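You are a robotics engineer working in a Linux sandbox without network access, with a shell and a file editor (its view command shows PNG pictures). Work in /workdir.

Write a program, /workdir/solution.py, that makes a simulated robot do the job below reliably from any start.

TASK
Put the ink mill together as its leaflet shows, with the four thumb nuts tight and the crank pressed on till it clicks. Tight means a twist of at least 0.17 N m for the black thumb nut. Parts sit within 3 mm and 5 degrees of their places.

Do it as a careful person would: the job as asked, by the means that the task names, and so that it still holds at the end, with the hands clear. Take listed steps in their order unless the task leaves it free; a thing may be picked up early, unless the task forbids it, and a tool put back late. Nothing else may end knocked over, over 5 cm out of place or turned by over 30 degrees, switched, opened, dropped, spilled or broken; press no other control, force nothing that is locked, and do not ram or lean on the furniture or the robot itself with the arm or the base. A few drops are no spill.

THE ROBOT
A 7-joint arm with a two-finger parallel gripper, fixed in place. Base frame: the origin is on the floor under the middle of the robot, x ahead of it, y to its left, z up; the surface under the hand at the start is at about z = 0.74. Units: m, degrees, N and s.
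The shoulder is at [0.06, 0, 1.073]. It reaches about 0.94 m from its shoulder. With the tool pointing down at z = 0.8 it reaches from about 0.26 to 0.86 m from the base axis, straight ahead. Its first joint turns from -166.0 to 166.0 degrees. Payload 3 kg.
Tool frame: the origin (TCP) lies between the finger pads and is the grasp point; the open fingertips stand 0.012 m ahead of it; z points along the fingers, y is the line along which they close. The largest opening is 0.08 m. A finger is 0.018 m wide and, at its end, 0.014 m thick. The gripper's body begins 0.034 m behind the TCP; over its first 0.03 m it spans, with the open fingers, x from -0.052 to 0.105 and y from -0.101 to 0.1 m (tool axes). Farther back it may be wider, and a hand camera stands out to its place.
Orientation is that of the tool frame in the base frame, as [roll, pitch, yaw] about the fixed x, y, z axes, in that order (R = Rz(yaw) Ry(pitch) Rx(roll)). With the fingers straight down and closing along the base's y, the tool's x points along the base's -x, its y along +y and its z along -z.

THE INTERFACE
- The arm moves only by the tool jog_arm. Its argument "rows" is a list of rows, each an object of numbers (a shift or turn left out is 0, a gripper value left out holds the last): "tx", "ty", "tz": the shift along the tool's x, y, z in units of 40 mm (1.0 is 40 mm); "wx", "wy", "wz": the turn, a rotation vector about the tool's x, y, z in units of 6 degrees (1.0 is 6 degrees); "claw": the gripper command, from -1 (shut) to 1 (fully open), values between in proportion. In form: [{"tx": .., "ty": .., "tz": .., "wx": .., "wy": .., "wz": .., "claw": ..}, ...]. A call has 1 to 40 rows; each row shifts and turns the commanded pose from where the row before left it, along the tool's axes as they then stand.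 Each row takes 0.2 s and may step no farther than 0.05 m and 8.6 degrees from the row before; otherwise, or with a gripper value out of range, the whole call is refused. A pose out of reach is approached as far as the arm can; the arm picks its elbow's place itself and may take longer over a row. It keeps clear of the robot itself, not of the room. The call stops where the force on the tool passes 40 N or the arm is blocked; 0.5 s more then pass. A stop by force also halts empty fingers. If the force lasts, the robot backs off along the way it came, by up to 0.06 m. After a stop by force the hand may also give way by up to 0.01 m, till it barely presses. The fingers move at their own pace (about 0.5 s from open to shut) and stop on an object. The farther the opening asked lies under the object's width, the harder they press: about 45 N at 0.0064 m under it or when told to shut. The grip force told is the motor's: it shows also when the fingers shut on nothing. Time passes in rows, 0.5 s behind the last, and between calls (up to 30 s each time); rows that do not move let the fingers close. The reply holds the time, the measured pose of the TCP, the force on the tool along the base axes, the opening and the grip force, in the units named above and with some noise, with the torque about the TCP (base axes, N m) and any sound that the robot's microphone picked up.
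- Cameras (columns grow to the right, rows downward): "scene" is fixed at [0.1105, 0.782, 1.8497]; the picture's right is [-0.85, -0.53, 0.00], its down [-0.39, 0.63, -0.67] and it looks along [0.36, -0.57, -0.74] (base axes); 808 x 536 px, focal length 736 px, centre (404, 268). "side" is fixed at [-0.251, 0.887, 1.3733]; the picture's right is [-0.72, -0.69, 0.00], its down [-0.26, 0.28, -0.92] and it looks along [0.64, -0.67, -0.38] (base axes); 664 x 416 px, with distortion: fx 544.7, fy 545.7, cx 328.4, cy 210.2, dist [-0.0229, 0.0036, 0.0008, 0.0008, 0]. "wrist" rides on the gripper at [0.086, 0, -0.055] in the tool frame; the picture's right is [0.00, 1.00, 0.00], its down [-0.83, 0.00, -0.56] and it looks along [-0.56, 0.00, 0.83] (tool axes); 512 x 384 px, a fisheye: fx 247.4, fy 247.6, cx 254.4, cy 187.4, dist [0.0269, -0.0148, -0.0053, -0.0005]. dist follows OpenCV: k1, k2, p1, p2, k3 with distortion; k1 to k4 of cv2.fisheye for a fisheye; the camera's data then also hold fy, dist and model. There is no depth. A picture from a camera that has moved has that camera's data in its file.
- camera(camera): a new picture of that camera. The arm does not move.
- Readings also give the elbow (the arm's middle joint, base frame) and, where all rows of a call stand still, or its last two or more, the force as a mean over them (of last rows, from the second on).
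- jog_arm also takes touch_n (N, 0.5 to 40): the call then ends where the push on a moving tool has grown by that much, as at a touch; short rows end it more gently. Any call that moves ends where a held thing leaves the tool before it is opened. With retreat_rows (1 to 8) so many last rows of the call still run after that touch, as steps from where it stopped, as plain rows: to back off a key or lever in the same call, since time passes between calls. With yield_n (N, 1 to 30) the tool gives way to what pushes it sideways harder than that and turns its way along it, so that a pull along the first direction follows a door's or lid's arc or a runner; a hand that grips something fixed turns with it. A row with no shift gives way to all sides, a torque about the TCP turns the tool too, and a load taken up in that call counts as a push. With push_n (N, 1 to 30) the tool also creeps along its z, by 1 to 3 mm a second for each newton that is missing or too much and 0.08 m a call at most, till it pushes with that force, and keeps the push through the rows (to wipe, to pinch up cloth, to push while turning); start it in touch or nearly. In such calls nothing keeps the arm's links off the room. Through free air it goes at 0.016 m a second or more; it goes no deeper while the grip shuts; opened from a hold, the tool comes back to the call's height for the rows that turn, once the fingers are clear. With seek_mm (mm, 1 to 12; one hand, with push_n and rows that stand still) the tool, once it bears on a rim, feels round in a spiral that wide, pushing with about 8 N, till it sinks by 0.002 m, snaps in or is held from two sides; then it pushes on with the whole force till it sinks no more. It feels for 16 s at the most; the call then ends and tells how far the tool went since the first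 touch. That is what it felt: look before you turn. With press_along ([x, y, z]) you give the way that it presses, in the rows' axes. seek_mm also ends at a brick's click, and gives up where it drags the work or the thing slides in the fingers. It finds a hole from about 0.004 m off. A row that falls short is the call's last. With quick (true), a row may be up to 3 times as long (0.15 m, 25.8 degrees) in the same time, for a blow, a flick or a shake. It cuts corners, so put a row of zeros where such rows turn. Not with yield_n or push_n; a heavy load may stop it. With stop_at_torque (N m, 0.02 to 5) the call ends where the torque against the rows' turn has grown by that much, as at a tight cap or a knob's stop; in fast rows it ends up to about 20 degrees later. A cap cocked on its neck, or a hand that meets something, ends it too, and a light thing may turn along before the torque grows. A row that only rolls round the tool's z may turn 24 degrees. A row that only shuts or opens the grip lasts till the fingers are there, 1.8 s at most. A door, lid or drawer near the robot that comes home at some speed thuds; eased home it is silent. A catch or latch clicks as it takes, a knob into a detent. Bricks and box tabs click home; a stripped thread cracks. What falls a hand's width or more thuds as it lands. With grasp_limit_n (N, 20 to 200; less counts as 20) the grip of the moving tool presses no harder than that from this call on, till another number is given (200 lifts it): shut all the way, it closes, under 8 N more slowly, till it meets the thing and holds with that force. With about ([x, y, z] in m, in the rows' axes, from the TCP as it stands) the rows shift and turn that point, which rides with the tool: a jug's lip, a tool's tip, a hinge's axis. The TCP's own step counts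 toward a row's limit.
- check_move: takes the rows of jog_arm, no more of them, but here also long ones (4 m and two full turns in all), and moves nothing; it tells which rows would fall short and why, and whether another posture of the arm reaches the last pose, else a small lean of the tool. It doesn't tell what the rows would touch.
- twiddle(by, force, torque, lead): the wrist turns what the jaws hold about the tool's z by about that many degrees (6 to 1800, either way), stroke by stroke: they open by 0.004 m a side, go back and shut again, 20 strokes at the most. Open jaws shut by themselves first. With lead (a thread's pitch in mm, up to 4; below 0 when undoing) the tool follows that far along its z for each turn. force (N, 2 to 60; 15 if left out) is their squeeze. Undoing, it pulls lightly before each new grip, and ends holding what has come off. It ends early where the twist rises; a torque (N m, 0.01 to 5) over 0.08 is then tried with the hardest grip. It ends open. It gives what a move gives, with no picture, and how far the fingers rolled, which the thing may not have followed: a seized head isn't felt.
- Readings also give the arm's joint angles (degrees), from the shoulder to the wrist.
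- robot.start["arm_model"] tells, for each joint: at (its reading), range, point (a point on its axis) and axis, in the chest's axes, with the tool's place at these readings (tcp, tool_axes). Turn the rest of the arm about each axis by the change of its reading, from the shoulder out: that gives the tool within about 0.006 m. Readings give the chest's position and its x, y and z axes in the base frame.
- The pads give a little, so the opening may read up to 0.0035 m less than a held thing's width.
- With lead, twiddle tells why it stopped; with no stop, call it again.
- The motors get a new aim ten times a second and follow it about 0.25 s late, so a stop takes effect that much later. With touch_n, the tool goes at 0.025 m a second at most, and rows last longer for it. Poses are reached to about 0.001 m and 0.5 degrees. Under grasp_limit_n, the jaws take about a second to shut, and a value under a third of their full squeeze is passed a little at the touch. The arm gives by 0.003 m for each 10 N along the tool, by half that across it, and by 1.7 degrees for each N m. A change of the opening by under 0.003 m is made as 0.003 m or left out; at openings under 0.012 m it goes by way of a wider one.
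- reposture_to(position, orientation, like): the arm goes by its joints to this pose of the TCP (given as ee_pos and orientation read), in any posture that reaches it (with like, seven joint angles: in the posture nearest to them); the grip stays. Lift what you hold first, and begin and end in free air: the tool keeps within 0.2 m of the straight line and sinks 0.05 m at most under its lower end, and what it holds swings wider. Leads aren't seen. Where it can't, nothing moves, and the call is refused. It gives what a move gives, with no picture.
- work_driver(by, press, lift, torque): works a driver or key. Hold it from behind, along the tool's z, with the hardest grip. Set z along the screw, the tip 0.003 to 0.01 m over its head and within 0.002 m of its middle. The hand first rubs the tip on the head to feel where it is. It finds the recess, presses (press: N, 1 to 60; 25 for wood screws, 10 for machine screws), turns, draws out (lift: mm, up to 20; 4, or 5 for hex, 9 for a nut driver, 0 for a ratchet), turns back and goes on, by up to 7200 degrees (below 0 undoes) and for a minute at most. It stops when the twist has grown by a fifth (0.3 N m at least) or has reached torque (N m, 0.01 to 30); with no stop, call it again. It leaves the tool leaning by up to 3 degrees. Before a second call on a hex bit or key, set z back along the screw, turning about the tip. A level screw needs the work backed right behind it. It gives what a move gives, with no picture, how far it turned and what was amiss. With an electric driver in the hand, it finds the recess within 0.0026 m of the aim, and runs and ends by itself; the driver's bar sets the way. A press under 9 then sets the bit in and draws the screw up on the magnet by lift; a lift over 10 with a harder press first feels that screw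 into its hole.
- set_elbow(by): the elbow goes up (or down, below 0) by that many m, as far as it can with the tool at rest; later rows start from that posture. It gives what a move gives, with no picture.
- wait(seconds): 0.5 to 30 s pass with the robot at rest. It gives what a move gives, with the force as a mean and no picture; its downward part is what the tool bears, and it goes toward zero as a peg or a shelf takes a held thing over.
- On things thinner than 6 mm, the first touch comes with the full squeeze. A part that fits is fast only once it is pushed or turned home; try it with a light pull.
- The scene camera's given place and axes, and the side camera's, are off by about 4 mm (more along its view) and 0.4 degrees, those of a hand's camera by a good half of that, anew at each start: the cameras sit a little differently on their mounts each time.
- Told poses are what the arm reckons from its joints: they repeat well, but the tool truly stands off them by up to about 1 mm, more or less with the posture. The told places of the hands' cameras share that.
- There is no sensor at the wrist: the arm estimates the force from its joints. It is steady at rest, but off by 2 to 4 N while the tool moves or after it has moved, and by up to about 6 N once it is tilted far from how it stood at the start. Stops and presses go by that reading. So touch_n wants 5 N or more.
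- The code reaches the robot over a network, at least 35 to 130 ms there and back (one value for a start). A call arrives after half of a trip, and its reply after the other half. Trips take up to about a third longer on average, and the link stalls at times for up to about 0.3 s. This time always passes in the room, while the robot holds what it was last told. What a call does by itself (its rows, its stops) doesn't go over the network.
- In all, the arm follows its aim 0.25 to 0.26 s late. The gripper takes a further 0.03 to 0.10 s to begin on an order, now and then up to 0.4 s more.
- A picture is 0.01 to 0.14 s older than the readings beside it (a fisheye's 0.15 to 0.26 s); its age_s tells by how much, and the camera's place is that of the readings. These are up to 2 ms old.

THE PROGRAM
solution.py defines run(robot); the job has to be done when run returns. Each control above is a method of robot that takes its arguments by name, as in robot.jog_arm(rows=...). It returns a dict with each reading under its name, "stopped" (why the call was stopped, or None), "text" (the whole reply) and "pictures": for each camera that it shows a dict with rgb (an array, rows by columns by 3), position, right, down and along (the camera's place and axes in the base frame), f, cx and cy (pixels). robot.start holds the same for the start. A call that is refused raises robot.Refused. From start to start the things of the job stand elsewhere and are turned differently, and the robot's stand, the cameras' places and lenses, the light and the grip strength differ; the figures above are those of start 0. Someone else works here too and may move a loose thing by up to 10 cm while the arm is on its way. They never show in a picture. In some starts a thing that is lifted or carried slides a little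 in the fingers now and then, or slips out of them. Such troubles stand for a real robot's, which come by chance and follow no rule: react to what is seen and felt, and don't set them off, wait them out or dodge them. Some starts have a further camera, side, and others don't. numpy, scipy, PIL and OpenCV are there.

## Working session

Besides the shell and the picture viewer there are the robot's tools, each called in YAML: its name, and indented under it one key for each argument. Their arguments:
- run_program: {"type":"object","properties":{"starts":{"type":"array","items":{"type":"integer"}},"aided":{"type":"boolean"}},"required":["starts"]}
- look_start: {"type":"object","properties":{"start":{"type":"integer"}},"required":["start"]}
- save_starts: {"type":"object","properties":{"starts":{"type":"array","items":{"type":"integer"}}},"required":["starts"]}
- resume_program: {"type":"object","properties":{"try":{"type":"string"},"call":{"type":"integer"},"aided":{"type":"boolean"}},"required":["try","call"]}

Start 0 reads:
t: 0.0
ee_pos: [0.3976, -0.2957, 1.0181]
orientation: [-179.9, 0.0, -179.9]
contact_force: [0.0, 0.0, 0.0]
wrist_torque: [0.0, 0.0, 0.0]
width: 0.0799
finger_force: 0.0
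joint angles: [13.2, -21.7, -52.9, 140.8, -21.3, 54.5, -25.0]
elbow: [0.006, -0.0799, 1.385]
chest position: [-0.0001, 0.0, 1.073]
chest axes: [[1.0, 0.0004, 0.0], [-0.0004, 1.0, 0.0], [0.0, 0.0, 1.0]]
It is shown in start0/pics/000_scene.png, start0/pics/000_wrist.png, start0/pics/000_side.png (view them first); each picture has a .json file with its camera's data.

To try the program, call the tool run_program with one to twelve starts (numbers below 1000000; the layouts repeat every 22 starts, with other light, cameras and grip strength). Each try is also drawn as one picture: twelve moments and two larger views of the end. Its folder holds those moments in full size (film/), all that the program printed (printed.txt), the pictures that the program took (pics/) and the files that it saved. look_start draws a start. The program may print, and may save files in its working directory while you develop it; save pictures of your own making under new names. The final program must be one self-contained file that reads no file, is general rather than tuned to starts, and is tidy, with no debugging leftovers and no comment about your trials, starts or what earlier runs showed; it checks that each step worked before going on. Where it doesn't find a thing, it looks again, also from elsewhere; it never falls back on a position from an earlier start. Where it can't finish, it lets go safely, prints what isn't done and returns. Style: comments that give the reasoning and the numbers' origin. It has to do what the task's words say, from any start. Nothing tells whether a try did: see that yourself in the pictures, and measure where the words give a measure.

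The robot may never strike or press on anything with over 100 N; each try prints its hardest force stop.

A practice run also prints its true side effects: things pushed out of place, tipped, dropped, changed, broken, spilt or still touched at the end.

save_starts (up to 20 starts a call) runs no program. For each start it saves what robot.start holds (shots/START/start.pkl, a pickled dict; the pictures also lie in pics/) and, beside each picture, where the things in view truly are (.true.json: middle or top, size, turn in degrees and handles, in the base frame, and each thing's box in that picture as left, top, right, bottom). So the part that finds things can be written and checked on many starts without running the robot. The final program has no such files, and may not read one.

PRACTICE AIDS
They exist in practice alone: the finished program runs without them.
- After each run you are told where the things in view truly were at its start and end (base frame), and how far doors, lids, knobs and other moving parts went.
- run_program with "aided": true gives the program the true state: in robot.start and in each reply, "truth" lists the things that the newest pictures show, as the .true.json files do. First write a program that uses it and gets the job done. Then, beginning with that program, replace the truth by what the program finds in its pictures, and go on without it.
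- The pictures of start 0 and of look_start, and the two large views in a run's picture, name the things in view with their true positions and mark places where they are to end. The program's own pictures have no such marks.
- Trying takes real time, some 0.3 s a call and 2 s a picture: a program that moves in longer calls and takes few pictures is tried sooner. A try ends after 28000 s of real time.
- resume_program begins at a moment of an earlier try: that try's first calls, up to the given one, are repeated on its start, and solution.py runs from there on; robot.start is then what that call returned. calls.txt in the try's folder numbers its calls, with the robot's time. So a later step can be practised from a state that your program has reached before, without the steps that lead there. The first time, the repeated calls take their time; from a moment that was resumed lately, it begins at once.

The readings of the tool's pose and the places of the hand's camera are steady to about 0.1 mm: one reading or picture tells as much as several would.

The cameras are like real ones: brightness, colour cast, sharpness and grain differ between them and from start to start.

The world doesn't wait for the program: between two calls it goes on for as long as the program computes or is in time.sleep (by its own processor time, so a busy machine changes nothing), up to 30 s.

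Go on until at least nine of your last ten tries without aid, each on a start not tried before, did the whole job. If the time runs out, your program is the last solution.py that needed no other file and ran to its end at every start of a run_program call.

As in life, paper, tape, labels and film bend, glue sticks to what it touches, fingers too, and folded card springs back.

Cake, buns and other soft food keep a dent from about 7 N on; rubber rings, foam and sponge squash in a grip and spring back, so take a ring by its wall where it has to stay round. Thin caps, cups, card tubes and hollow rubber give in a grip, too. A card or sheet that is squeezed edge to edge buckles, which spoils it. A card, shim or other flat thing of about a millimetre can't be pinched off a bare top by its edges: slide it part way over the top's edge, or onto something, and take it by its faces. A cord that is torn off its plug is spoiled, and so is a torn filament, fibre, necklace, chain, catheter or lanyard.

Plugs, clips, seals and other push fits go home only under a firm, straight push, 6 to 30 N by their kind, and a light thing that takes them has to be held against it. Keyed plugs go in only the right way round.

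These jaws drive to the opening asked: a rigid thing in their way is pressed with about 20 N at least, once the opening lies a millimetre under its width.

```bash
cd /workdir && ls -laR . | head -50 && cat start0/pics/*.json && nproc && free -g && python3 -V
```

```text
.:
total 16
drwxr-xr-x  4 agent agent 4096 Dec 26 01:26 .
drwxr-xr-x 22 root  root  4096 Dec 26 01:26 ..
drwxr-xr-x  2 agent agent 4096 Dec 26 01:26 pics
drwxr-xr-x  3 agent agent 4096 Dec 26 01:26 start0

./pics:
total 8
drwxr-xr-x 2 agent agent 4096 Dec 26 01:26 .
drwxr-xr-x 4 agent agent 4096 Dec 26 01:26 ..

./start0:
total 12
drwxr-xr-x 3 agent agent 4096 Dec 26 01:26 .
drwxr-xr-x 4 agent agent 4096 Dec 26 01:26 ..
drwxr-xr-x 2 agent agent 4096 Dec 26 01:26 pics

./start0/pics:
total 1328
drwxr-xr-x 2 agent agent   4096 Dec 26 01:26 .
drwxr-xr-x 3 agent agent   4096 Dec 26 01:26 ..
-rw-r--r-- 1 agent agent    197 Jan  1  1970 000_scene.json
-rw-r--r-- 1 agent agent 653551 Jan  1  1970 000_scene.png
-rw-r--r-- 1 agent agent    275 Jan  1  1970 000_side.json
-rw-r--r-- 1 agent agent 409122 Jan  1  1970 000_side.png
-rw-r--r-- 1 agent agent    276 Jan  1  1970 000_wrist.json
-rw-r--r-- 1 agent agent 273662 Jan  1  1970 000_wrist.png
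{"position": [0.1105, 0.782, 1.8497], "right": [-0.8481, -0.5298, 0.0], "down": [-0.3926, 0.6286, -0.6713], "along": [0.3557, -0.5694, -0.7412], "f": 736.3, "cx": 404.0, "cy": 268.0, "age_s": 0.06}{"position": [-0.251, 0.887, 1.3733], "right": [-0.724, -0.6898, 0.0], "down": [-0.2643, 0.2774, -0.9237], "along": [0.6372, -0.6687, -0.3832], "f": 544.7, "cx": 328.4, "cy": 210.2, "fy": 545.7, "dist": [-0.0229, 0.0036, 0.0008, 0.0008, 0], "model": "radial", "age_s": 0.088}{"position": [0.3121, -0.2951, 1.0729], "right": [-0.0015, 1.0, -0.0027], "down": [0.8267, 0.0027, 0.5627], "along": [0.5627, -0.0014, -0.8267], "f": 247.4, "cx": 254.4, "cy": 187.4, "fy": 247.6, "dist": [0.0269, -0.0148, -0.0053, -0.0005], "model": "fisheye", "age_s": 0.202}2
               total        used        free      shared  buff/cache   available
Mem:               3           0           3           0           0           3
Swap:              0           0           0
Python 3.13.15
```

View /workdir/start0/pics/000_scene.png

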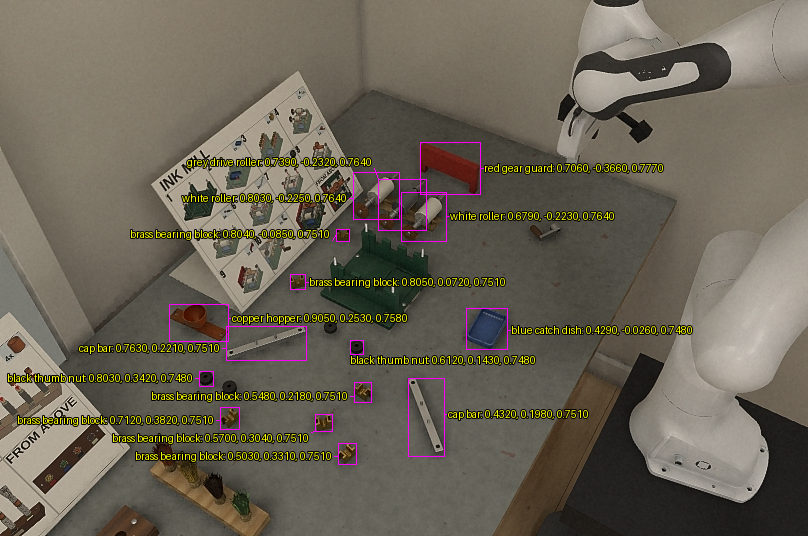

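View /workdir/start0/pics/000_wrist.png

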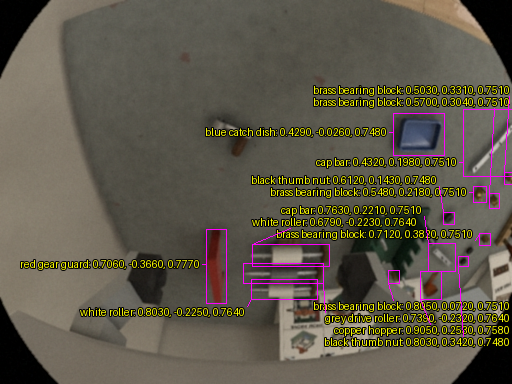

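View /workdir/start0/pics/000_side.png

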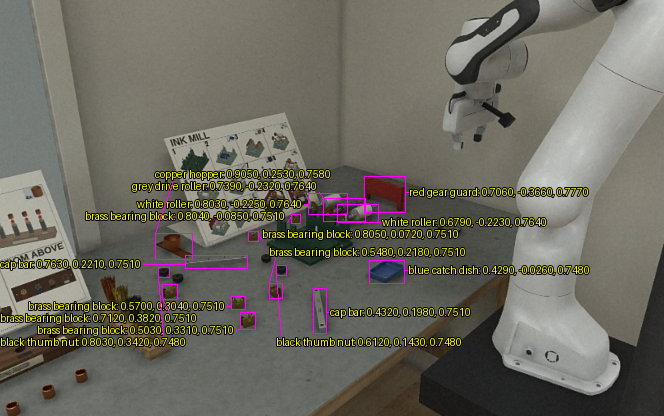

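save_starts:
  starts: [0,1,2,3,4,5,6,7,8,9,10,11,12,13,14,15,16,17,18,19]

```text
shots/0: start.pkl, pics/000_scene.true.json, pics/000_wrist.true.json, pics/000_side.true.json
shots/1: start.pkl, pics/000_scene.true.json, pics/000_wrist.true.json, pics/000_side.true.json
shots/2: start.pkl, pics/000_scene.true.json, pics/000_wrist.true.json, pics/000_side.true.json
shots/3: start.pkl, pics/000_scene.true.json, pics/000_wrist.true.json, pics/000_side.true.json
shots/4: start.pkl, pics/000_scene.true.json, pics/000_wrist.true.json, pics/000_side.true.json
shots/5: start.pkl, pics/000_scene.true.json, pics/000_wrist.true.json, pics/000_side.true.json
shots/6: start.pkl, pics/000_scene.true.json, pics/000_wrist.true.json, pics/000_side.true.json
shots/7: start.pkl, pics/000_scene.true.json, pics/000_wrist.true.json, pics/000_side.true.json
shots/8: start.pkl, pics/000_scene.true.json, pics/000_wrist.true.json, pics/000_side.true.json
shots/9: start.pkl, pics/000_scene.true.json, pics/000_wrist.true.json, pics/000_side.true.json
shots/10: start.pkl, pics/000_scene.true.json, pics/000_wrist.true.json, pics/000_side.true.json
shots/11: start.pkl, pics/000_scene.true.json, pics/000_wrist.true.json, pics/000_side.true.json
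shots/12: start.pkl, pics/000_scene.true.json, pics/000_wrist.true.json, pics/000_side.true.json
shots/13: start.pkl, pics/000_scene.true.json, pics/000_wrist.true.json, pics/000_side.true.json
shots/14: start.pkl, pics/000_scene.true.json, pics/000_wrist.true.json, pics/000_side.true.json
shots/15: start.pkl, pics/000_scene.true.json, pics/000_wrist.true.json, pics/000_side.true.json
shots/16: start.pkl, pics/000_scene.true.json, pics/000_wrist.true.json, pics/000_side.true.json
shots/17: start.pkl, pics/000_scene.true.json, pics/000_wrist.true.json, pics/000_side.true.json
shots/18: start.pkl, pics/000_scene.true.json, pics/000_wrist.true.json, pics/000_side.true.json
shots/19: start.pkl, pics/000_scene.true.json, pics/000_wrist.true.json, pics/000_side.true.json
```

```bash
cd /workdir && ls -R shots | head -40; pip list 2>/dev/null; which gcc g++ cc clang
```

```text
shots:
0
1
10
11
12
13
14
15
16
17
18
19
2
3
4
5
6
7
8
9

shots/0:
pics
start.pkl

shots/0/pics:
000_scene.json
000_scene.png
000_scene.true.json
000_side.json
000_side.png
000_side.true.json
000_wrist.json
000_wrist.png
000_wrist.true.json

shots/1:
pics
start.pklwhich: no gcc in (/usr/local/sbin:/usr/local/bin:/usr/sbin:/usr/bin:/sbin:/bin)
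which: no g++ in (/usr/local/sbin:/usr/local/bin:/usr/sbin:/usr/bin:/sbin:/bin)
which: no cc in (/usr/local/sbin:/usr/local/bin:/usr/sbin:/usr/bin:/sbin:/bin)
which: no clang in (/usr/local/sbin:/usr/local/bin:/usr/sbin:/usr/bin:/sbin:/bin)
```

```bash
cd /workdir && python3 -c "
import pickle, numpy as np, json
s=pickle.load(open('shots/0/start.pkl','rb'))
for k,v in s.items():
    if k=='pictures':
        for c,p in v.items():
            print(c,{a:(b.shape if a=='rgb' else b) for a,b in p.items()})
    else: print(k,v)
for t in json.load(open('shots/0/pics/000_scene.true.json')): print(t)
import cv2, scipy, PIL
print(cv2.__version__, scipy.__version__, np.__version__, PIL.__version__)
"; python3 -c "
import pkgutil
print([m.name for m in pkgutil.iter_modules() if 'site-packages' in str(m.module_finder)])"
```

```text
stopped None
text t: 0.0
ee_pos: [0.3976, -0.2957, 1.0181]
orientation: [-179.9, 0.0, -179.9]
contact_force: [0.0, 0.0, 0.0]
wrist_torque: [0.0, 0.0, 0.0]
width: 0.0799
finger_force: 0.0
joint angles: [13.2, -21.7, -52.9, 140.8, -21.3, 54.5, -25.0]
elbow: [0.006, -0.0799, 1.385]
chest position: [-0.0001, 0.0, 1.073]
chest axes: [[1.0, 0.0004, 0.0], [-0.0004, 1.0, 0.0], [0.0, 0.0, 1.0]]
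t 0.0
ee_pos [0.3976, -0.2957, 1.0181]
orientation [-179.9, 0.0, -179.9]
contact_force [0.0, 0.0, 0.0]
wrist_torque [0.0, 0.0, 0.0]
width 0.0799
finger_force 0.0
joint angles [13.2, -21.7, -52.9, 140.8, -21.3, 54.5, -25.0]
elbow [0.006, -0.0799, 1.385]
chest position [-0.0001, 0.0, 1.073]
chest axes [[1.0, 0.0004, 0.0], [-0.0004, 1.0, 0.0], [0.0, 0.0, 1.0]]
scene {'position': array([0.1105, 0.782 , 1.8497]), 'right': array([-0.8481, -0.5298,  0.    ]), 'down': array([-0.3926,  0.6286, -0.6713]), 'along': array([ 0.3557, -0.5694, -0.7412]), 'f': 736.3, 'cx': 404.0, 'cy': 268.0, 'age_s': 0.06, 'rgb': (536, 808, 3)}
wrist {'position': array([ 0.3121, -0.2951,  1.0729]), 'right': array([-0.0015,  1.    , -0.0027]), 'down': array([0.8267, 0.0027, 0.5627]), 'along': array([ 0.5627, -0.0014, -0.8267]), 'f': 247.4, 'cx': 254.4, 'cy': 187.4, 'fy': 247.6, 'dist': array([ 0.0269, -0.0148, -0.0053, -0.0005]), 'model': 'fisheye', 'age_s': 0.202, 'rgb': (384, 512, 3)}
side {'position': array([-0.251 ,  0.887 ,  1.3733]), 'right': array([-0.724 , -0.6898,  0.    ]), 'down': array([-0.2643,  0.2774, -0.9237]), 'along': array([ 0.6372, -0.6687, -0.3832]), 'f': 544.7, 'cx': 328.4, 'cy': 210.2, 'fy': 545.7, 'dist': array([-0.0229,  0.0036,  0.0008,  0.0008,  0.    ]), 'model': 'radial', 'age_s': 0.088, 'rgb': (416, 664, 3)}
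arm_model {'at': [13.22, -21.7, -52.93, 140.84, -21.32, 54.53, -24.98], 'range': [[-164.0, 164.0], [-99.0, 99.0], [-164.0, 164.0], [6.0, 174.0], [-164.0, 164.0], [-33.0, 179.0], [-209.0, 119.0]], 'point': [[0.06, 0.0, 0.0], [0.06, 0.0, 0.0], [-0.0537, -0.0267, 0.2936], [0.0063, -0.0802, 0.312], [0.3178, -0.2582, 0.1521], [0.3178, -0.2582, 0.1521], [0.3976, -0.2955, 0.0451]], 'axis': [[0.0, 0.0, 1.0], [-0.2287, 0.9735, 0.0], [-0.3599, -0.0846, 0.9291], [0.5838, 0.7564, 0.295], [0.7387, -0.3441, -0.5797], [0.4213, 0.9069, -0.0014], [0.0002, -0.0016, -1.0]], 'slides': [False, False, False, False, False, False, False], 'tcp': [0.3976, -0.2957, -0.0549], 'tool_axes': [[-1.0, -0.0011, -0.0002], [-0.0011, 1.0, -0.0016], [0.0002, -0.0016, -1.0]]}
time_s
things
4.12.0 1.16.1 2.3.5 12.3.0
['OpenGL', 'PIL', 'absl', 'etils', 'fsspec', 'glfw', 'importlib_resources', 'mujoco', 'numpy', 'scipy', 'typing_extensions', 'zipp']
```

View /workdir/shots/0/pics/000_scene.png

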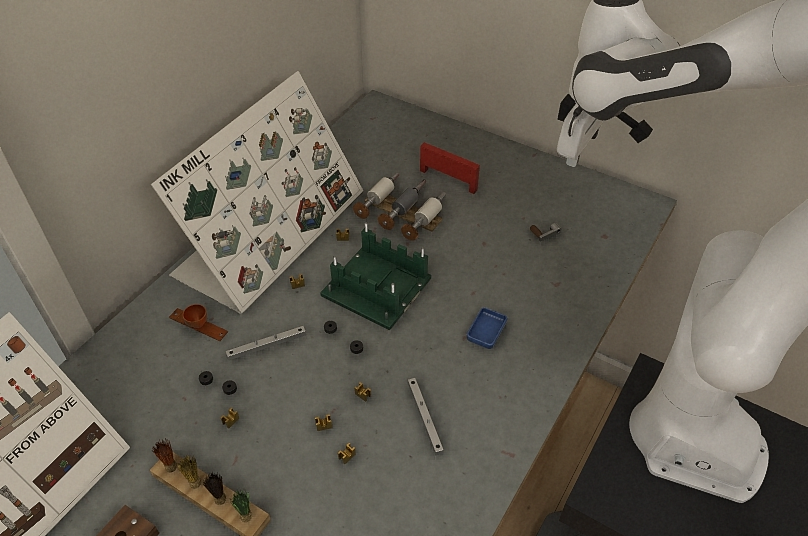

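```bash
cd /workdir && python3 -c "
import json
d=json.load(open('shots/0/pics/000_scene.true.json'))
print(d['time_s'])
for t in d['things']: print(t)
print()
d=json.load(open('shots/1/pics/000_scene.true.json'))
for t in d['things']: print(t)
"
python3 -c "
from PIL import Image
import numpy as np
ims=[Image.open(f'shots/{i}/pics/000_scene.png') for i in range(20)]
print([i.size for i in ims])
for k in range(5):
    W=Image.new('RGB',(1616,1072))
    for j in range(4):
        W.paste(ims[4*k+j].resize((808,536)),((j%2)*808,(j//2)*536))
    W.save(f'pics/sheet{k}.png')
"
```

```text
0.0
{'name': 'blue catch dish', 'centre': [0.429, -0.026, 0.748], 'size': [0.08, 0.054, 0.016], 'yaw': 94.0, 'tilt': 0, 'foot_top_z': [0.74, 0.756], 'box': [466, 308, 507, 349]}
{'name': 'brass bearing block', 'centre': [0.57, 0.304, 0.751], 'size': [0.015, 0.026, 0.022], 'yaw': 136.0, 'tilt': 0, 'foot_top_z': [0.74, 0.762], 'box': [315, 414, 332, 431]}
{'name': 'brass bearing block', 'centre': [0.548, 0.218, 0.751], 'size': [0.015, 0.026, 0.022], 'yaw': -97.0, 'tilt': 0, 'foot_top_z': [0.74, 0.762], 'box': [354, 382, 371, 402]}
{'name': 'brass bearing block', 'centre': [0.805, 0.072, 0.751], 'size': [0.015, 0.026, 0.022], 'yaw': -39.0, 'tilt': 0, 'foot_top_z': [0.74, 0.762], 'box': [290, 274, 305, 289]}
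{'name': 'brass bearing block', 'centre': [0.804, -0.085, 0.751], 'size': [0.015, 0.026, 0.022], 'yaw': -58.0, 'tilt': 0, 'foot_top_z': [0.74, 0.762], 'box': [336, 229, 349, 241]}
{'name': 'brass bearing block', 'centre': [0.712, 0.382, 0.751], 'size': [0.015, 0.026, 0.022], 'yaw': 174.0, 'tilt': 0, 'foot_top_z': [0.74, 0.762], 'box': [220, 407, 239, 429]}
{'name': 'brass bearing block', 'centre': [0.503, 0.331, 0.751], 'size': [0.015, 0.026, 0.022], 'yaw': -12.0, 'tilt': 0, 'foot_top_z': [0.74, 0.762], 'box': [338, 443, 356, 464]}
{'name': 'white roller', 'centre': [0.679, -0.223, 0.764], 'size': [0.036, 0.036, 0.15], 'yaw': 180.0, 'tilt': 90, 'foot_top_z': [0.745, 0.783], 'box': [401, 192, 446, 241]}
{'name': 'white roller', 'centre': [0.803, -0.225, 0.764], 'size': [0.036, 0.036, 0.15], 'yaw': 180.0, 'tilt': 90, 'foot_top_z': [0.745, 0.783], 'box': [353, 172, 399, 219]}
{'name': 'grey drive roller', 'centre': [0.739, -0.232, 0.764], 'size': [0.036, 0.036, 0.165], 'yaw': -1.0, 'tilt': 90, 'foot_top_z': [0.745, 0.783], 'box': [378, 179, 426, 230]}
{'name': 'cap bar', 'centre': [0.432, 0.198, 0.751], 'size': [0.014, 0.15, 0.022], 'yaw': 50.0, 'tilt': 0, 'foot_top_z': [0.74, 0.762], 'box': [408, 378, 444, 456]}
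{'name': 'cap bar', 'centre': [0.763, 0.221, 0.751], 'size': [0.014, 0.15, 0.022], 'yaw': -35.0, 'tilt': 0, 'foot_top_z': [0.74, 0.762], 'box': [226, 326, 306, 360]}
{'name': 'copper hopper', 'centre': [0.905, 0.253, 0.758], 'size': [0.122, 0.042, 0.036], 'yaw': 4.0, 'tilt': 0, 'foot_top_z': [0.74, 0.776], 'box': [169, 304, 228, 341]}
{'name': 'red gear guard', 'centre': [0.706, -0.366, 0.777], 'size': [0.016, 0.146, 0.075], 'yaw': -92.0, 'tilt': 0, 'foot_top_z': [0.74, 0.815], 'box': [420, 142, 480, 194]}
{'name': 'black thumb nut', 'centre': [0.612, 0.143, 0.748], 'size': [0.024, 0.024, 0.016], 'yaw': -144.0, 'tilt': 0, 'foot_top_z': [0.74, 0.756], 'box': [350, 340, 363, 354]}
{'name': 'black thumb nut', 'centre': [0.803, 0.342, 0.748], 'size': [0.024, 0.024, 0.016], 'yaw': -76.0, 'tilt': 0, 'foot_top_z': [0.74, 0.756], 'box': [199, 371, 213, 386]}

{'name': 'blue catch dish', 'centre': [0.586, -0.326, 0.748], 'size': [0.08, 0.054, 0.016], 'yaw': -108.0, 'tilt': 0, 'foot_top_z': [0.74, 0.756], 'box': [471, 169, 508, 199]}
{'name': 'brass bearing block', 'centre': [0.764, 0.345, 0.751], 'size': [0.015, 0.026, 0.022], 'yaw': -3.0, 'tilt': 0, 'foot_top_z': [0.74, 0.762], 'box': [245, 368, 262, 386]}
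{'name': 'brass bearing block', 'centre': [0.571, -0.168, 0.751], 'size': [0.015, 0.026, 0.022], 'yaw': 139.0, 'tilt': 0, 'foot_top_z': [0.74, 0.762], 'box': [459, 224, 473, 237]}
{'name': 'brass bearing block', 'centre': [0.589, 0.049, 0.751], 'size': [0.015, 0.026, 0.022], 'yaw': 119.0, 'tilt': 0, 'foot_top_z': [0.74, 0.762], 'box': [405, 294, 418, 305]}
{'name': 'brass bearing block', 'centre': [0.71, -0.179, 0.751], 'size': [0.015, 0.026, 0.022], 'yaw': -44.0, 'tilt': 0, 'foot_top_z': [0.74, 0.762], 'box': [409, 198, 421, 210]}
{'name': 'brass bearing block', 'centre': [0.855, 0.04, 0.751], 'size': [0.015, 0.026, 0.022], 'yaw': -168.0, 'tilt': 0, 'foot_top_z': [0.74, 0.762], 'box': [304, 236, 316, 252]}
{'name': 'brass bearing block', 'centre': [0.711, 0.081, 0.751], 'size': [0.015, 0.026, 0.022], 'yaw': 91.0, 'tilt': 0, 'foot_top_z': [0.74, 0.762], 'box': [346, 278, 361, 293]}
{'name': 'white roller', 'centre': [0.724, -0.295, 0.764], 'size': [0.036, 0.036, 0.15], 'yaw': -170.0, 'tilt': 90, 'foot_top_z': [0.745, 0.783], 'box': [416, 145, 445, 193]}
{'name': 'white roller', 'centre': [0.847, -0.274, 0.764], 'size': [0.036, 0.036, 0.15], 'yaw': -170.0, 'tilt': 90, 'foot_top_z': [0.745, 0.783], 'box': [368, 133, 399, 180]}
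{'name': 'grey drive roller', 'centre': [0.784, -0.293, 0.764], 'size': [0.036, 0.036, 0.165], 'yaw': 9.0, 'tilt': 90, 'foot_top_z': [0.745, 0.783], 'box': [393, 136, 424, 187]}
{'name': 'cap bar', 'centre': [0.448, 0.292, 0.751], 'size': [0.014, 0.15, 0.022], 'yaw': 9.0, 'tilt': 0, 'foot_top_z': [0.74, 0.762], 'box': [392, 398, 430, 483]}
{'name': 'cap bar', 'centre': [0.591, -0.06, 0.751], 'size': [0.014, 0.15, 0.022], 'yaw': -16.0, 'tilt': 0, 'foot_top_z': [0.74, 0.762], 'box': [409, 240, 461, 286]}
{'name': 'copper hopper', 'centre': [0.866, 0.254, 0.758], 'size': [0.122, 0.042, 0.036], 'yaw': 129.0, 'tilt': 0, 'foot_top_z': [0.74, 0.776], 'box': [229, 291, 253, 346]}
{'name': 'red gear guard', 'centre': [0.786, -0.449, 0.777], 'size': [0.016, 0.146, 0.075], 'yaw': -113.0, 'tilt': 0, 'foot_top_z': [0.74, 0.815], 'box': [422, 90, 463, 145]}
{'name': 'black thumb nut', 'centre': [0.458, 0.121, 0.748], 'size': [0.024, 0.024, 0.016], 'yaw': -157.0, 'tilt': 0, 'foot_top_z': [0.74, 0.756], 'box': [445, 350, 458, 364]}
{'name': 'black thumb nut', 'centre': [0.666, 0.356, 0.748], 'size': [0.024, 0.024, 0.016], 'yaw': -89.0, 'tilt': 0, 'foot_top_z': [0.74, 0.756], 'box': [284, 400, 299, 415]}
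[(808, 536), (808, 536), (808, 536), (808, 536), (808, 536), (808, 536), (808, 536), (808, 536), (808, 536), (808, 536), (808, 536), (808, 536), (808, 536), (808, 536), (808, 536), (808, 536), (808, 536), (808, 536), (808, 536), (808, 536)]
```

View /workdir/pics/sheet0.png

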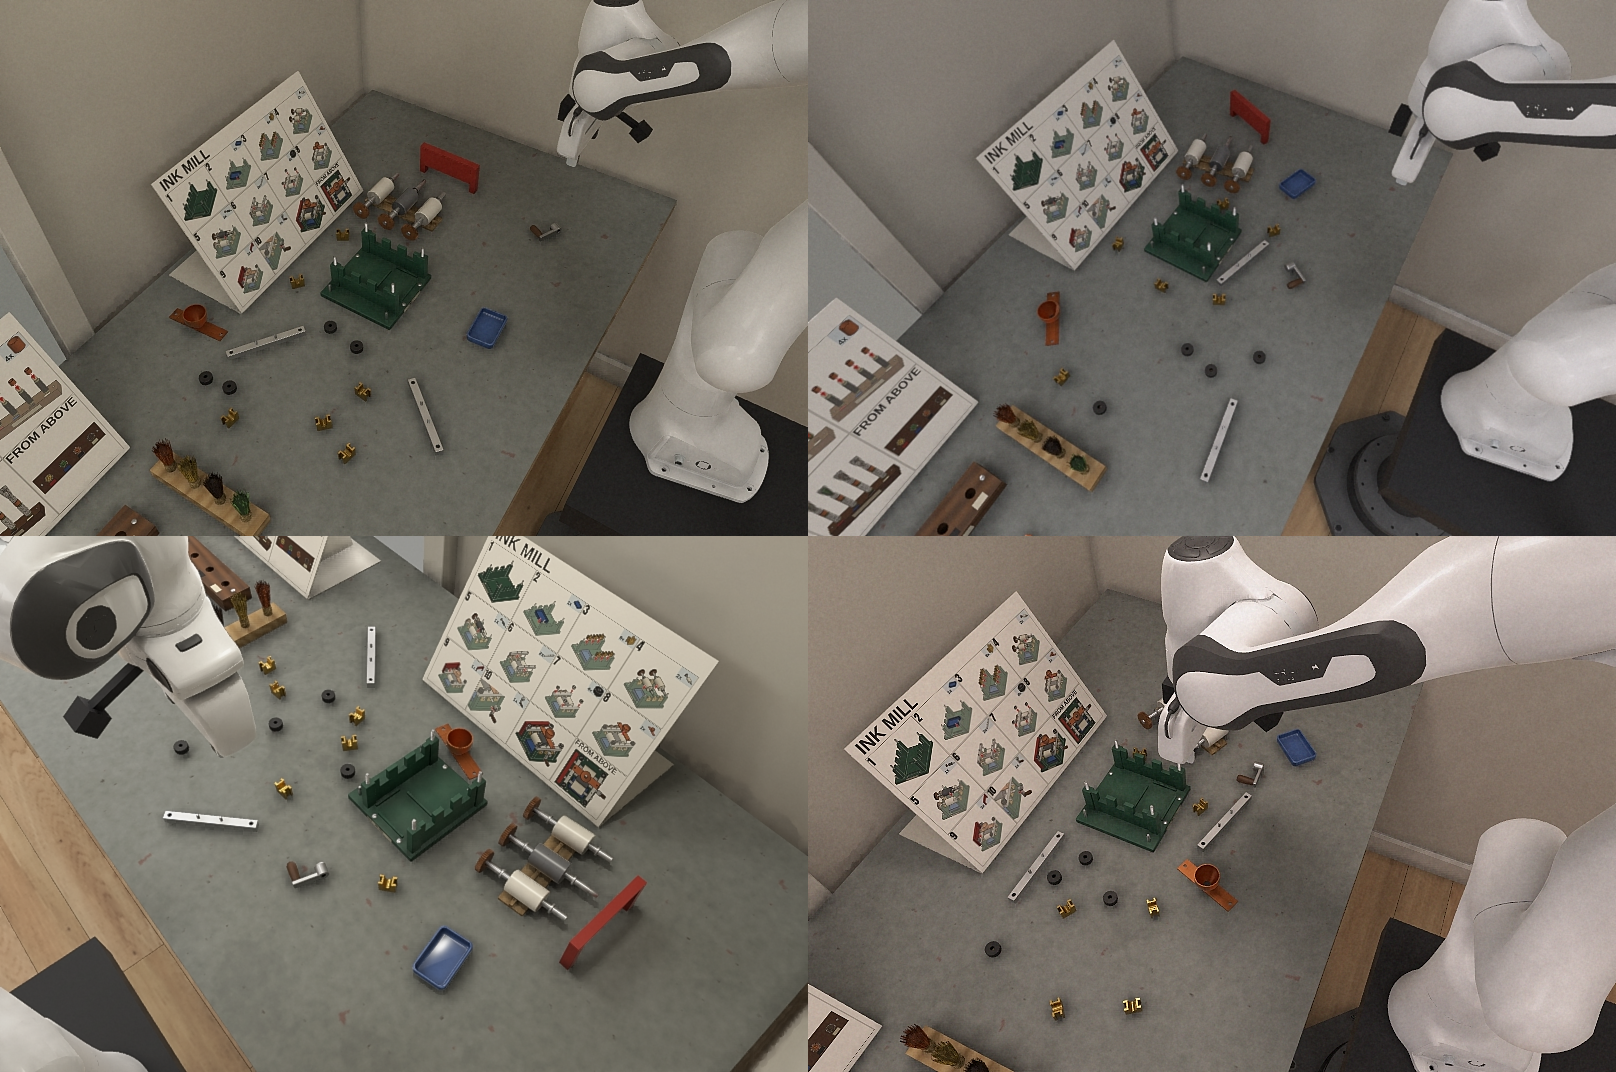

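View /workdir/pics/sheet1.png

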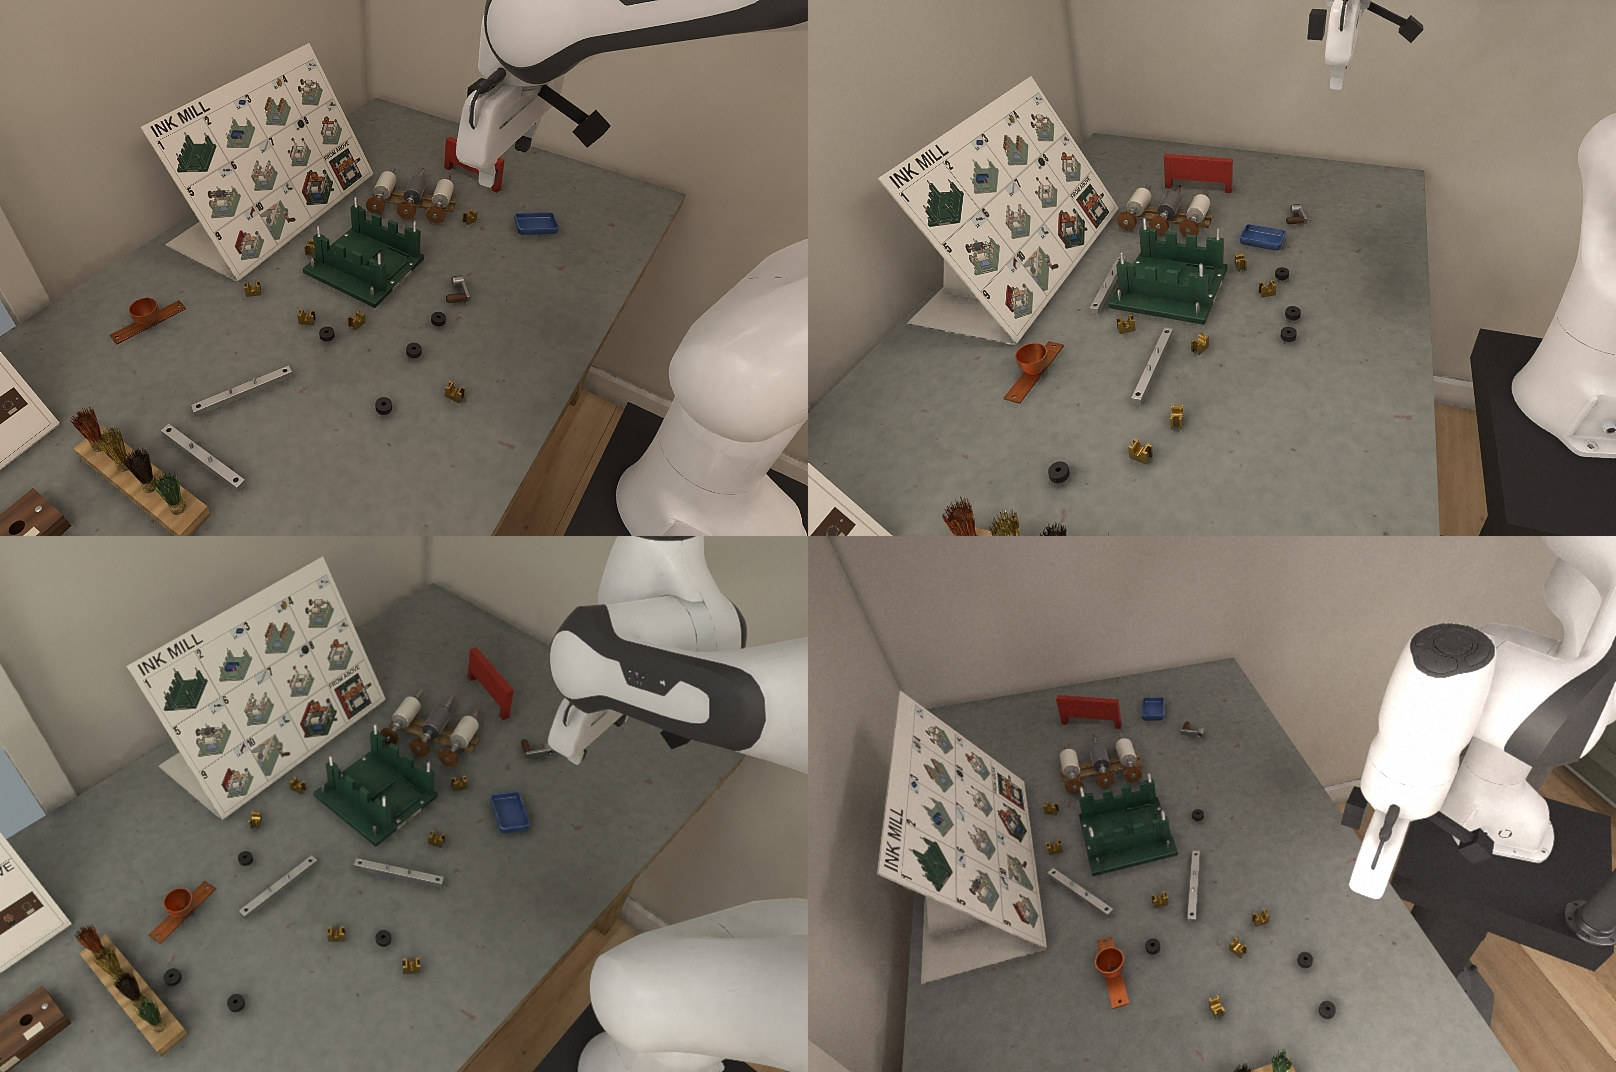

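View /workdir/pics/sheet2.png

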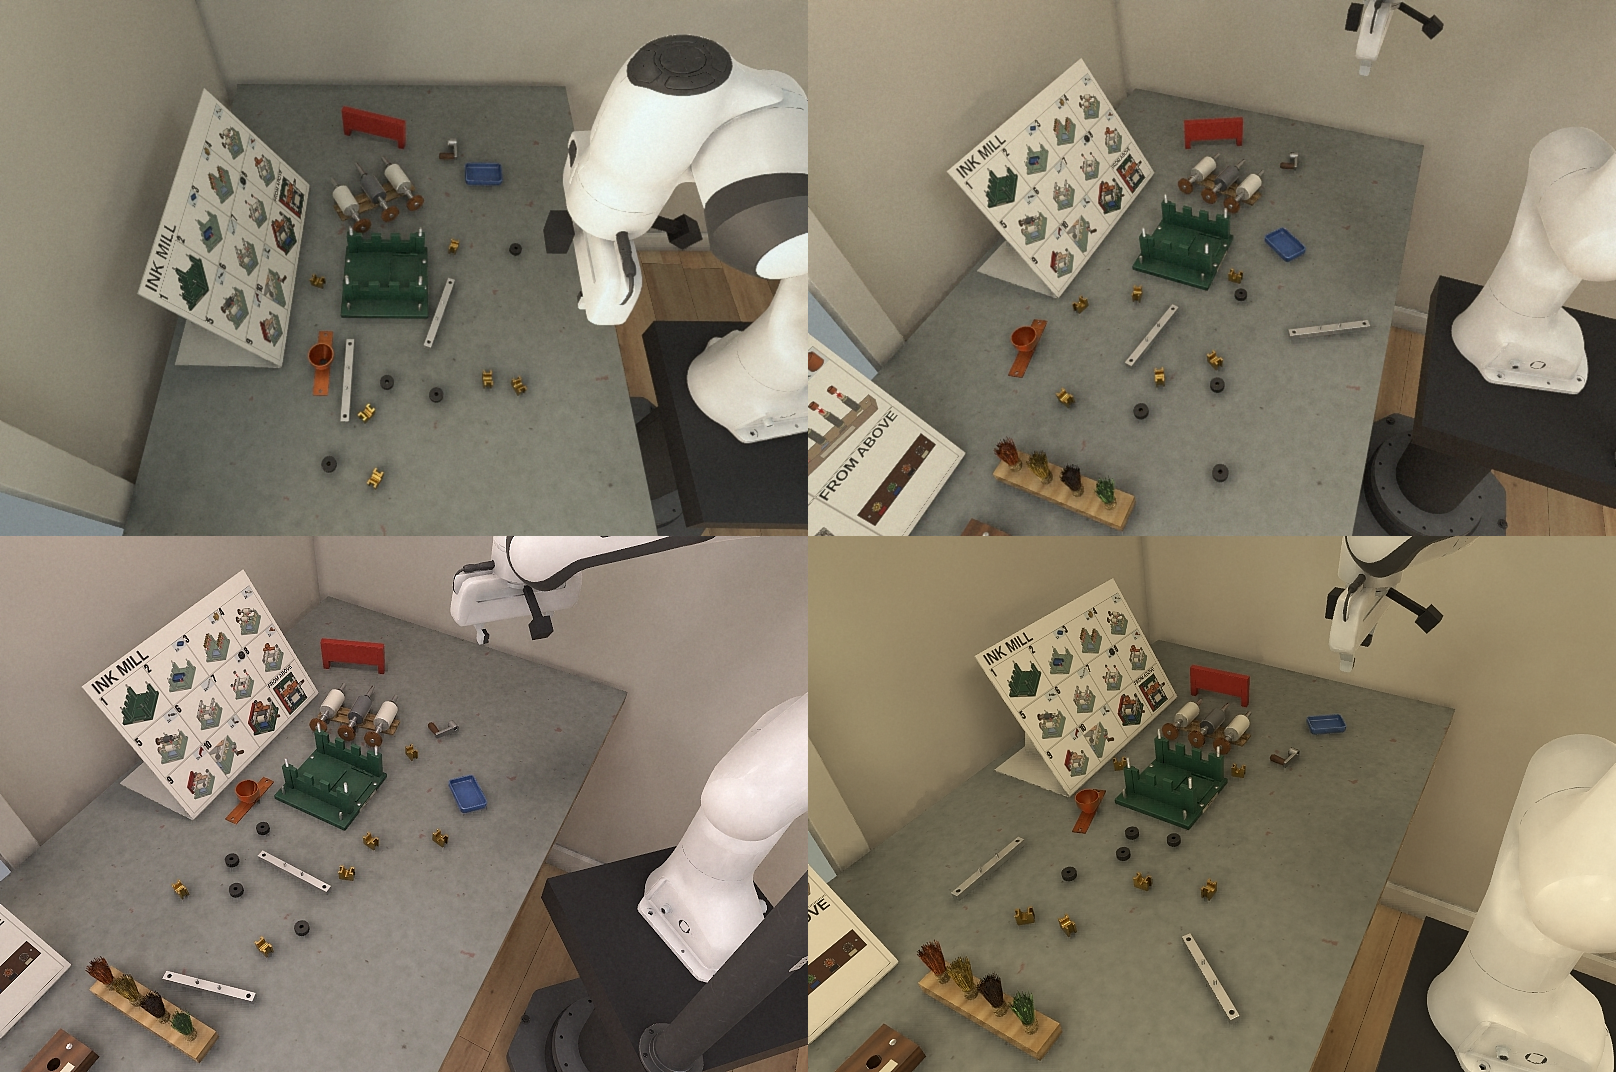

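```bash
cd /workdir && python3 -c "
import json,pickle,collections
import numpy as np
R=collections.defaultdict(list)
for i in range(20):
    s=pickle.load(open(f'shots/{i}/start.pkl','rb'))
    print(i,s['ee_pos'],s['orientation'],s['chest position'],s['chest axes'][0],s['arm_model']['point'][0],list(s['pictures']), s['pictures']['scene']['position'], s['pictures']['wrist']['f'], s['pictures']['wrist']['rgb'].shape, s['pictures']['wrist'].get('model'))
    seen=set()
    for c in ['scene','wrist','side']:
      d=json.load(open(f'shots/{i}/pics/000_{c}.true.json'))
      for t in d['things']:
        k=(t['name'],tuple(t['centre']))
        if k in seen: continue
        seen.add(k)
        R[t['name']].append(t['centre']+[t['yaw'],t['tilt']]+t['size'])
for k,v in R.items():
    v=np.array(v); print(k,len(v),v.min(0),v.max(0))
"
```

```text
0 [0.3976, -0.2957, 1.0181] [-179.9, 0.0, -179.9] [-0.0001, 0.0, 1.073] [1.0, 0.0004, 0.0] [0.06, 0.0, 0.0] ['scene', 'wrist', 'side'] [0.1105 0.782  1.8497] 247.4 (384, 512, 3) fisheye
1 [0.3605, -0.2019, 1.0532] [180.0, 0.0, 180.0] [-0.0001, 0.0002, 1.0729] [1.0, 0.0004, 0.0] [0.06, 0.0, 0.0] ['scene', 'wrist', 'side'] [0.3357 0.4956 1.6585] 247.4 (384, 512, 3) fisheye
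2 [0.391, 0.126, 1.1237] [-180.0, 0.0, 179.9] [-0.0001, -0.0001, 1.0731] [1.0, 0.0, 0.0] [0.06, 0.0, 0.0] ['scene', 'wrist', 'side'] [ 0.2553 -0.3618  1.6383] 247.4 (384, 512, 3) fisheye
3 [0.5091, -0.1377, 1.0462] [179.9, -0.1, -180.0] [0.0001, -0.0, 1.073] [1.0, 0.0, 0.0] [0.06, 0.0, 0.0] ['scene', 'wrist', 'side'] [0.2609 0.3799 1.6774] 247.4 (384, 512, 3) fisheye
4 [0.3874, -0.096, 1.0961] [179.9, -0.1, -180.0] [-0.0001, 0.0001, 1.0729] [1.0, 0.0, 0.0] [0.06, 0.0, 0.0] ['scene', 'wrist', 'side'] [0.1368 0.5079 1.4776] 247.4 (384, 512, 3) fisheye
5 [0.4364, -0.2685, 1.0847] [-180.0, 0.0, -179.9] [-0.0001, 0.0, 1.0731] [1.0, 0.0004, 0.0] [0.06, 0.0, 0.0] ['scene', 'wrist', 'side'] [0.391  0.6922 1.387 ] 247.4 (384, 512, 3) fisheye
6 [0.332, -0.199, 1.0682] [180.0, 0.0, 179.9] [-0.0, -0.0002, 1.0729] [1.0, 0.0004, 0.0] [0.06, 0.0, 0.0] ['scene', 'wrist', 'side'] [0.0762 0.4197 1.6867] 247.4 (384, 512, 3) fisheye
7 [0.1973, 0.4458, 1.025] [-180.0, 0.0, -180.0] [-0.0001, -0.0, 1.0728] [1.0, 0.0, 0.0] [0.06, 0.0, 0.0] ['scene', 'wrist', 'side'] [0.1984 0.9231 1.5406] 247.4 (384, 512, 3) fisheye
8 [0.419, -0.0114, 1.1234] [-180.0, 0.0, -180.0] [-0.0001, 0.0001, 1.073] [1.0, 0.0004, 0.0] [0.06, 0.0, 0.0] ['scene', 'wrist', 'side'] [0.6199 0.3455 1.6799] 247.4 (384, 512, 3) fisheye
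9 [0.402, -0.2904, 1.0856] [180.0, 0.1, 180.0] [-0.0, 0.0001, 1.073] [1.0, 0.0004, 0.0] [0.06, 0.0, 0.0] ['scene', 'wrist', 'side'] [0.3413 0.7112 1.5497] 247.4 (384, 512, 3) fisheye
10 [0.4319, 0.2219, 1.0753] [180.0, 0.1, -180.0] [0.0001, 0.0001, 1.0728] [1.0, 0.0, 0.0] [0.06, 0.0, 0.0] ['scene', 'wrist', 'side'] [-0.347   0.6223  1.6678] 247.4 (384, 512, 3) fisheye
11 [0.3777, -0.3045, 1.0637] [-179.9, -0.1, -179.9] [-0.0002, 0.0, 1.073] [1.0, 0.0, 0.0] [0.06, 0.0, 0.0] ['scene', 'wrist', 'side'] [0.1838 0.529  1.4598] 247.4 (384, 512, 3) fisheye
12 [0.3358, -0.2601, 1.0261] [-180.0, 0.0, -180.0] [0.0, -0.0, 1.073] [1.0, 0.0, 0.0] [0.06, 0.0, 0.0] ['scene', 'wrist', 'side'] [0.3365 0.7586 1.6323] 247.4 (384, 512, 3) fisheye
13 [0.4261, 0.128, 1.0688] [180.0, 0.0, 180.0] [0.0002, 0.0, 1.0731] [1.0, 0.0, 0.0] [0.06, 0.0, 0.0] ['scene', 'wrist', 'side'] [ 0.119  -0.5605  1.6602] 247.4 (384, 512, 3) fisheye
14 [0.1618, 0.4064, 1.1029] [180.0, 0.0, 179.9] [0.0, -0.0001, 1.0728] [1.0, 0.0, 0.0] [0.06, 0.0, 0.0] ['scene', 'wrist', 'side'] [0.0526 0.9564 1.5337] 247.4 (384, 512, 3) fisheye
15 [0.3766, 0.1991, 1.1212] [-180.0, 0.0, -180.0] [0.0001, -0.0001, 1.073] [1.0, 0.0, 0.0] [0.06, 0.0, 0.0] ['scene', 'wrist', 'side'] [-0.2703  0.6301  2.0015] 247.4 (384, 512, 3) fisheye
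16 [0.3989, -0.2871, 1.0999] [179.9, 0.0, -180.0] [0.0002, 0.0002, 1.0731] [1.0, -0.0002, 0.0] [0.06, 0.0, 0.0] ['scene', 'wrist', 'side'] [0.6087 0.3633 1.3955] 247.4 (384, 512, 3) fisheye
17 [0.3997, 0.2753, 1.026] [-180.0, 0.0, 180.0] [0.0001, 0.0001, 1.073] [1.0, 0.0, 0.0] [0.06, 0.0, 0.0] ['scene', 'wrist', 'side'] [-0.1921  0.7121  1.4471] 247.4 (384, 512, 3) fisheye
18 [0.255, -0.4632, 1.0588] [-180.0, 0.0, -179.9] [0.0, 0.0001, 1.073] [1.0, 0.0004, 0.0] [0.06, 0.0, 0.0] ['scene', 'wrist', 'side'] [0.1019 0.1881 1.7558] 247.4 (384, 512, 3) fisheye
19 [-0.0222, 0.471, 1.0778] [180.0, 0.0, 180.0] [-0.0, 0.0002, 1.0728] [1.0, 0.0, 0.0] [0.06, 0.0, 0.0] ['scene', 'wrist', 'side'] [0.0978 1.0954 1.4433] 247.4 (384, 512, 3) fisheye
blue catch dish 20 [ 4.70e-02 -6.73e-01  7.48e-01 -1.78e+02  0.00e+00  8.00e-02  5.40e-02
  1.60e-02] [8.51e-01 3.52e-01 7.48e-01 1.74e+02 0.00e+00 8.00e-02 5.40e-02 1.60e-02]
brass bearing block 120 [ 1.62e-01 -6.88e-01  7.51e-01 -1.78e+02  0.00e+00  1.50e-02  2.60e-02
  2.20e-02] [8.55e-01 8.36e-01 7.51e-01 1.78e+02 0.00e+00 1.50e-02 2.60e-02 2.20e-02]
white roller 40 [ 2.08e-01 -7.44e-01  7.64e-01 -1.78e+02  9.00e+01  3.60e-02  3.60e-02
  1.50e-01] [8.61e-01 4.93e-01 7.64e-01 1.80e+02 9.00e+01 3.60e-02 3.60e-02 1.50e-01]
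grey drive roller 20 [ 2.48e-01 -7.09e-01  7.64e-01 -4.00e+01  9.00e+01  3.60e-02  3.60e-02
  1.65e-01] [8.21e-01 4.35e-01 7.64e-01 5.50e+01 9.00e+01 3.60e-02 3.60e-02 1.65e-01]
cap bar 40 [ 1.20e-01 -4.01e-01  7.51e-01 -1.79e+02  0.00e+00  1.40e-02  1.50e-01
  2.20e-02] [8.35e-01 8.02e-01 7.51e-01 1.78e+02 0.00e+00 1.40e-02 1.50e-01 2.20e-02]
copper hopper 20 [ 3.90e-01 -4.63e-01  7.58e-01 -1.04e+02  0.00e+00  1.22e-01  4.20e-02
  3.60e-02] [9.05e-01 7.93e-01 7.58e-01 1.29e+02 0.00e+00 1.22e-01 4.20e-02 3.60e-02]
red gear guard 20 [ 1.47e-01 -8.38e-01  7.77e-01 -1.38e+02  0.00e+00  1.60e-02  1.46e-01
  7.50e-02] [  0.927   0.411   0.777 -14.      0.      0.016   0.146   0.075]
black thumb nut 40 [ 1.80e-01 -2.81e-01  7.48e-01 -1.57e+02  0.00e+00  2.40e-02  2.40e-02
  1.60e-02] [8.03e-01 8.07e-01 7.48e-01 1.68e+02 0.00e+00 2.40e-02 2.40e-02 1.60e-02]
```

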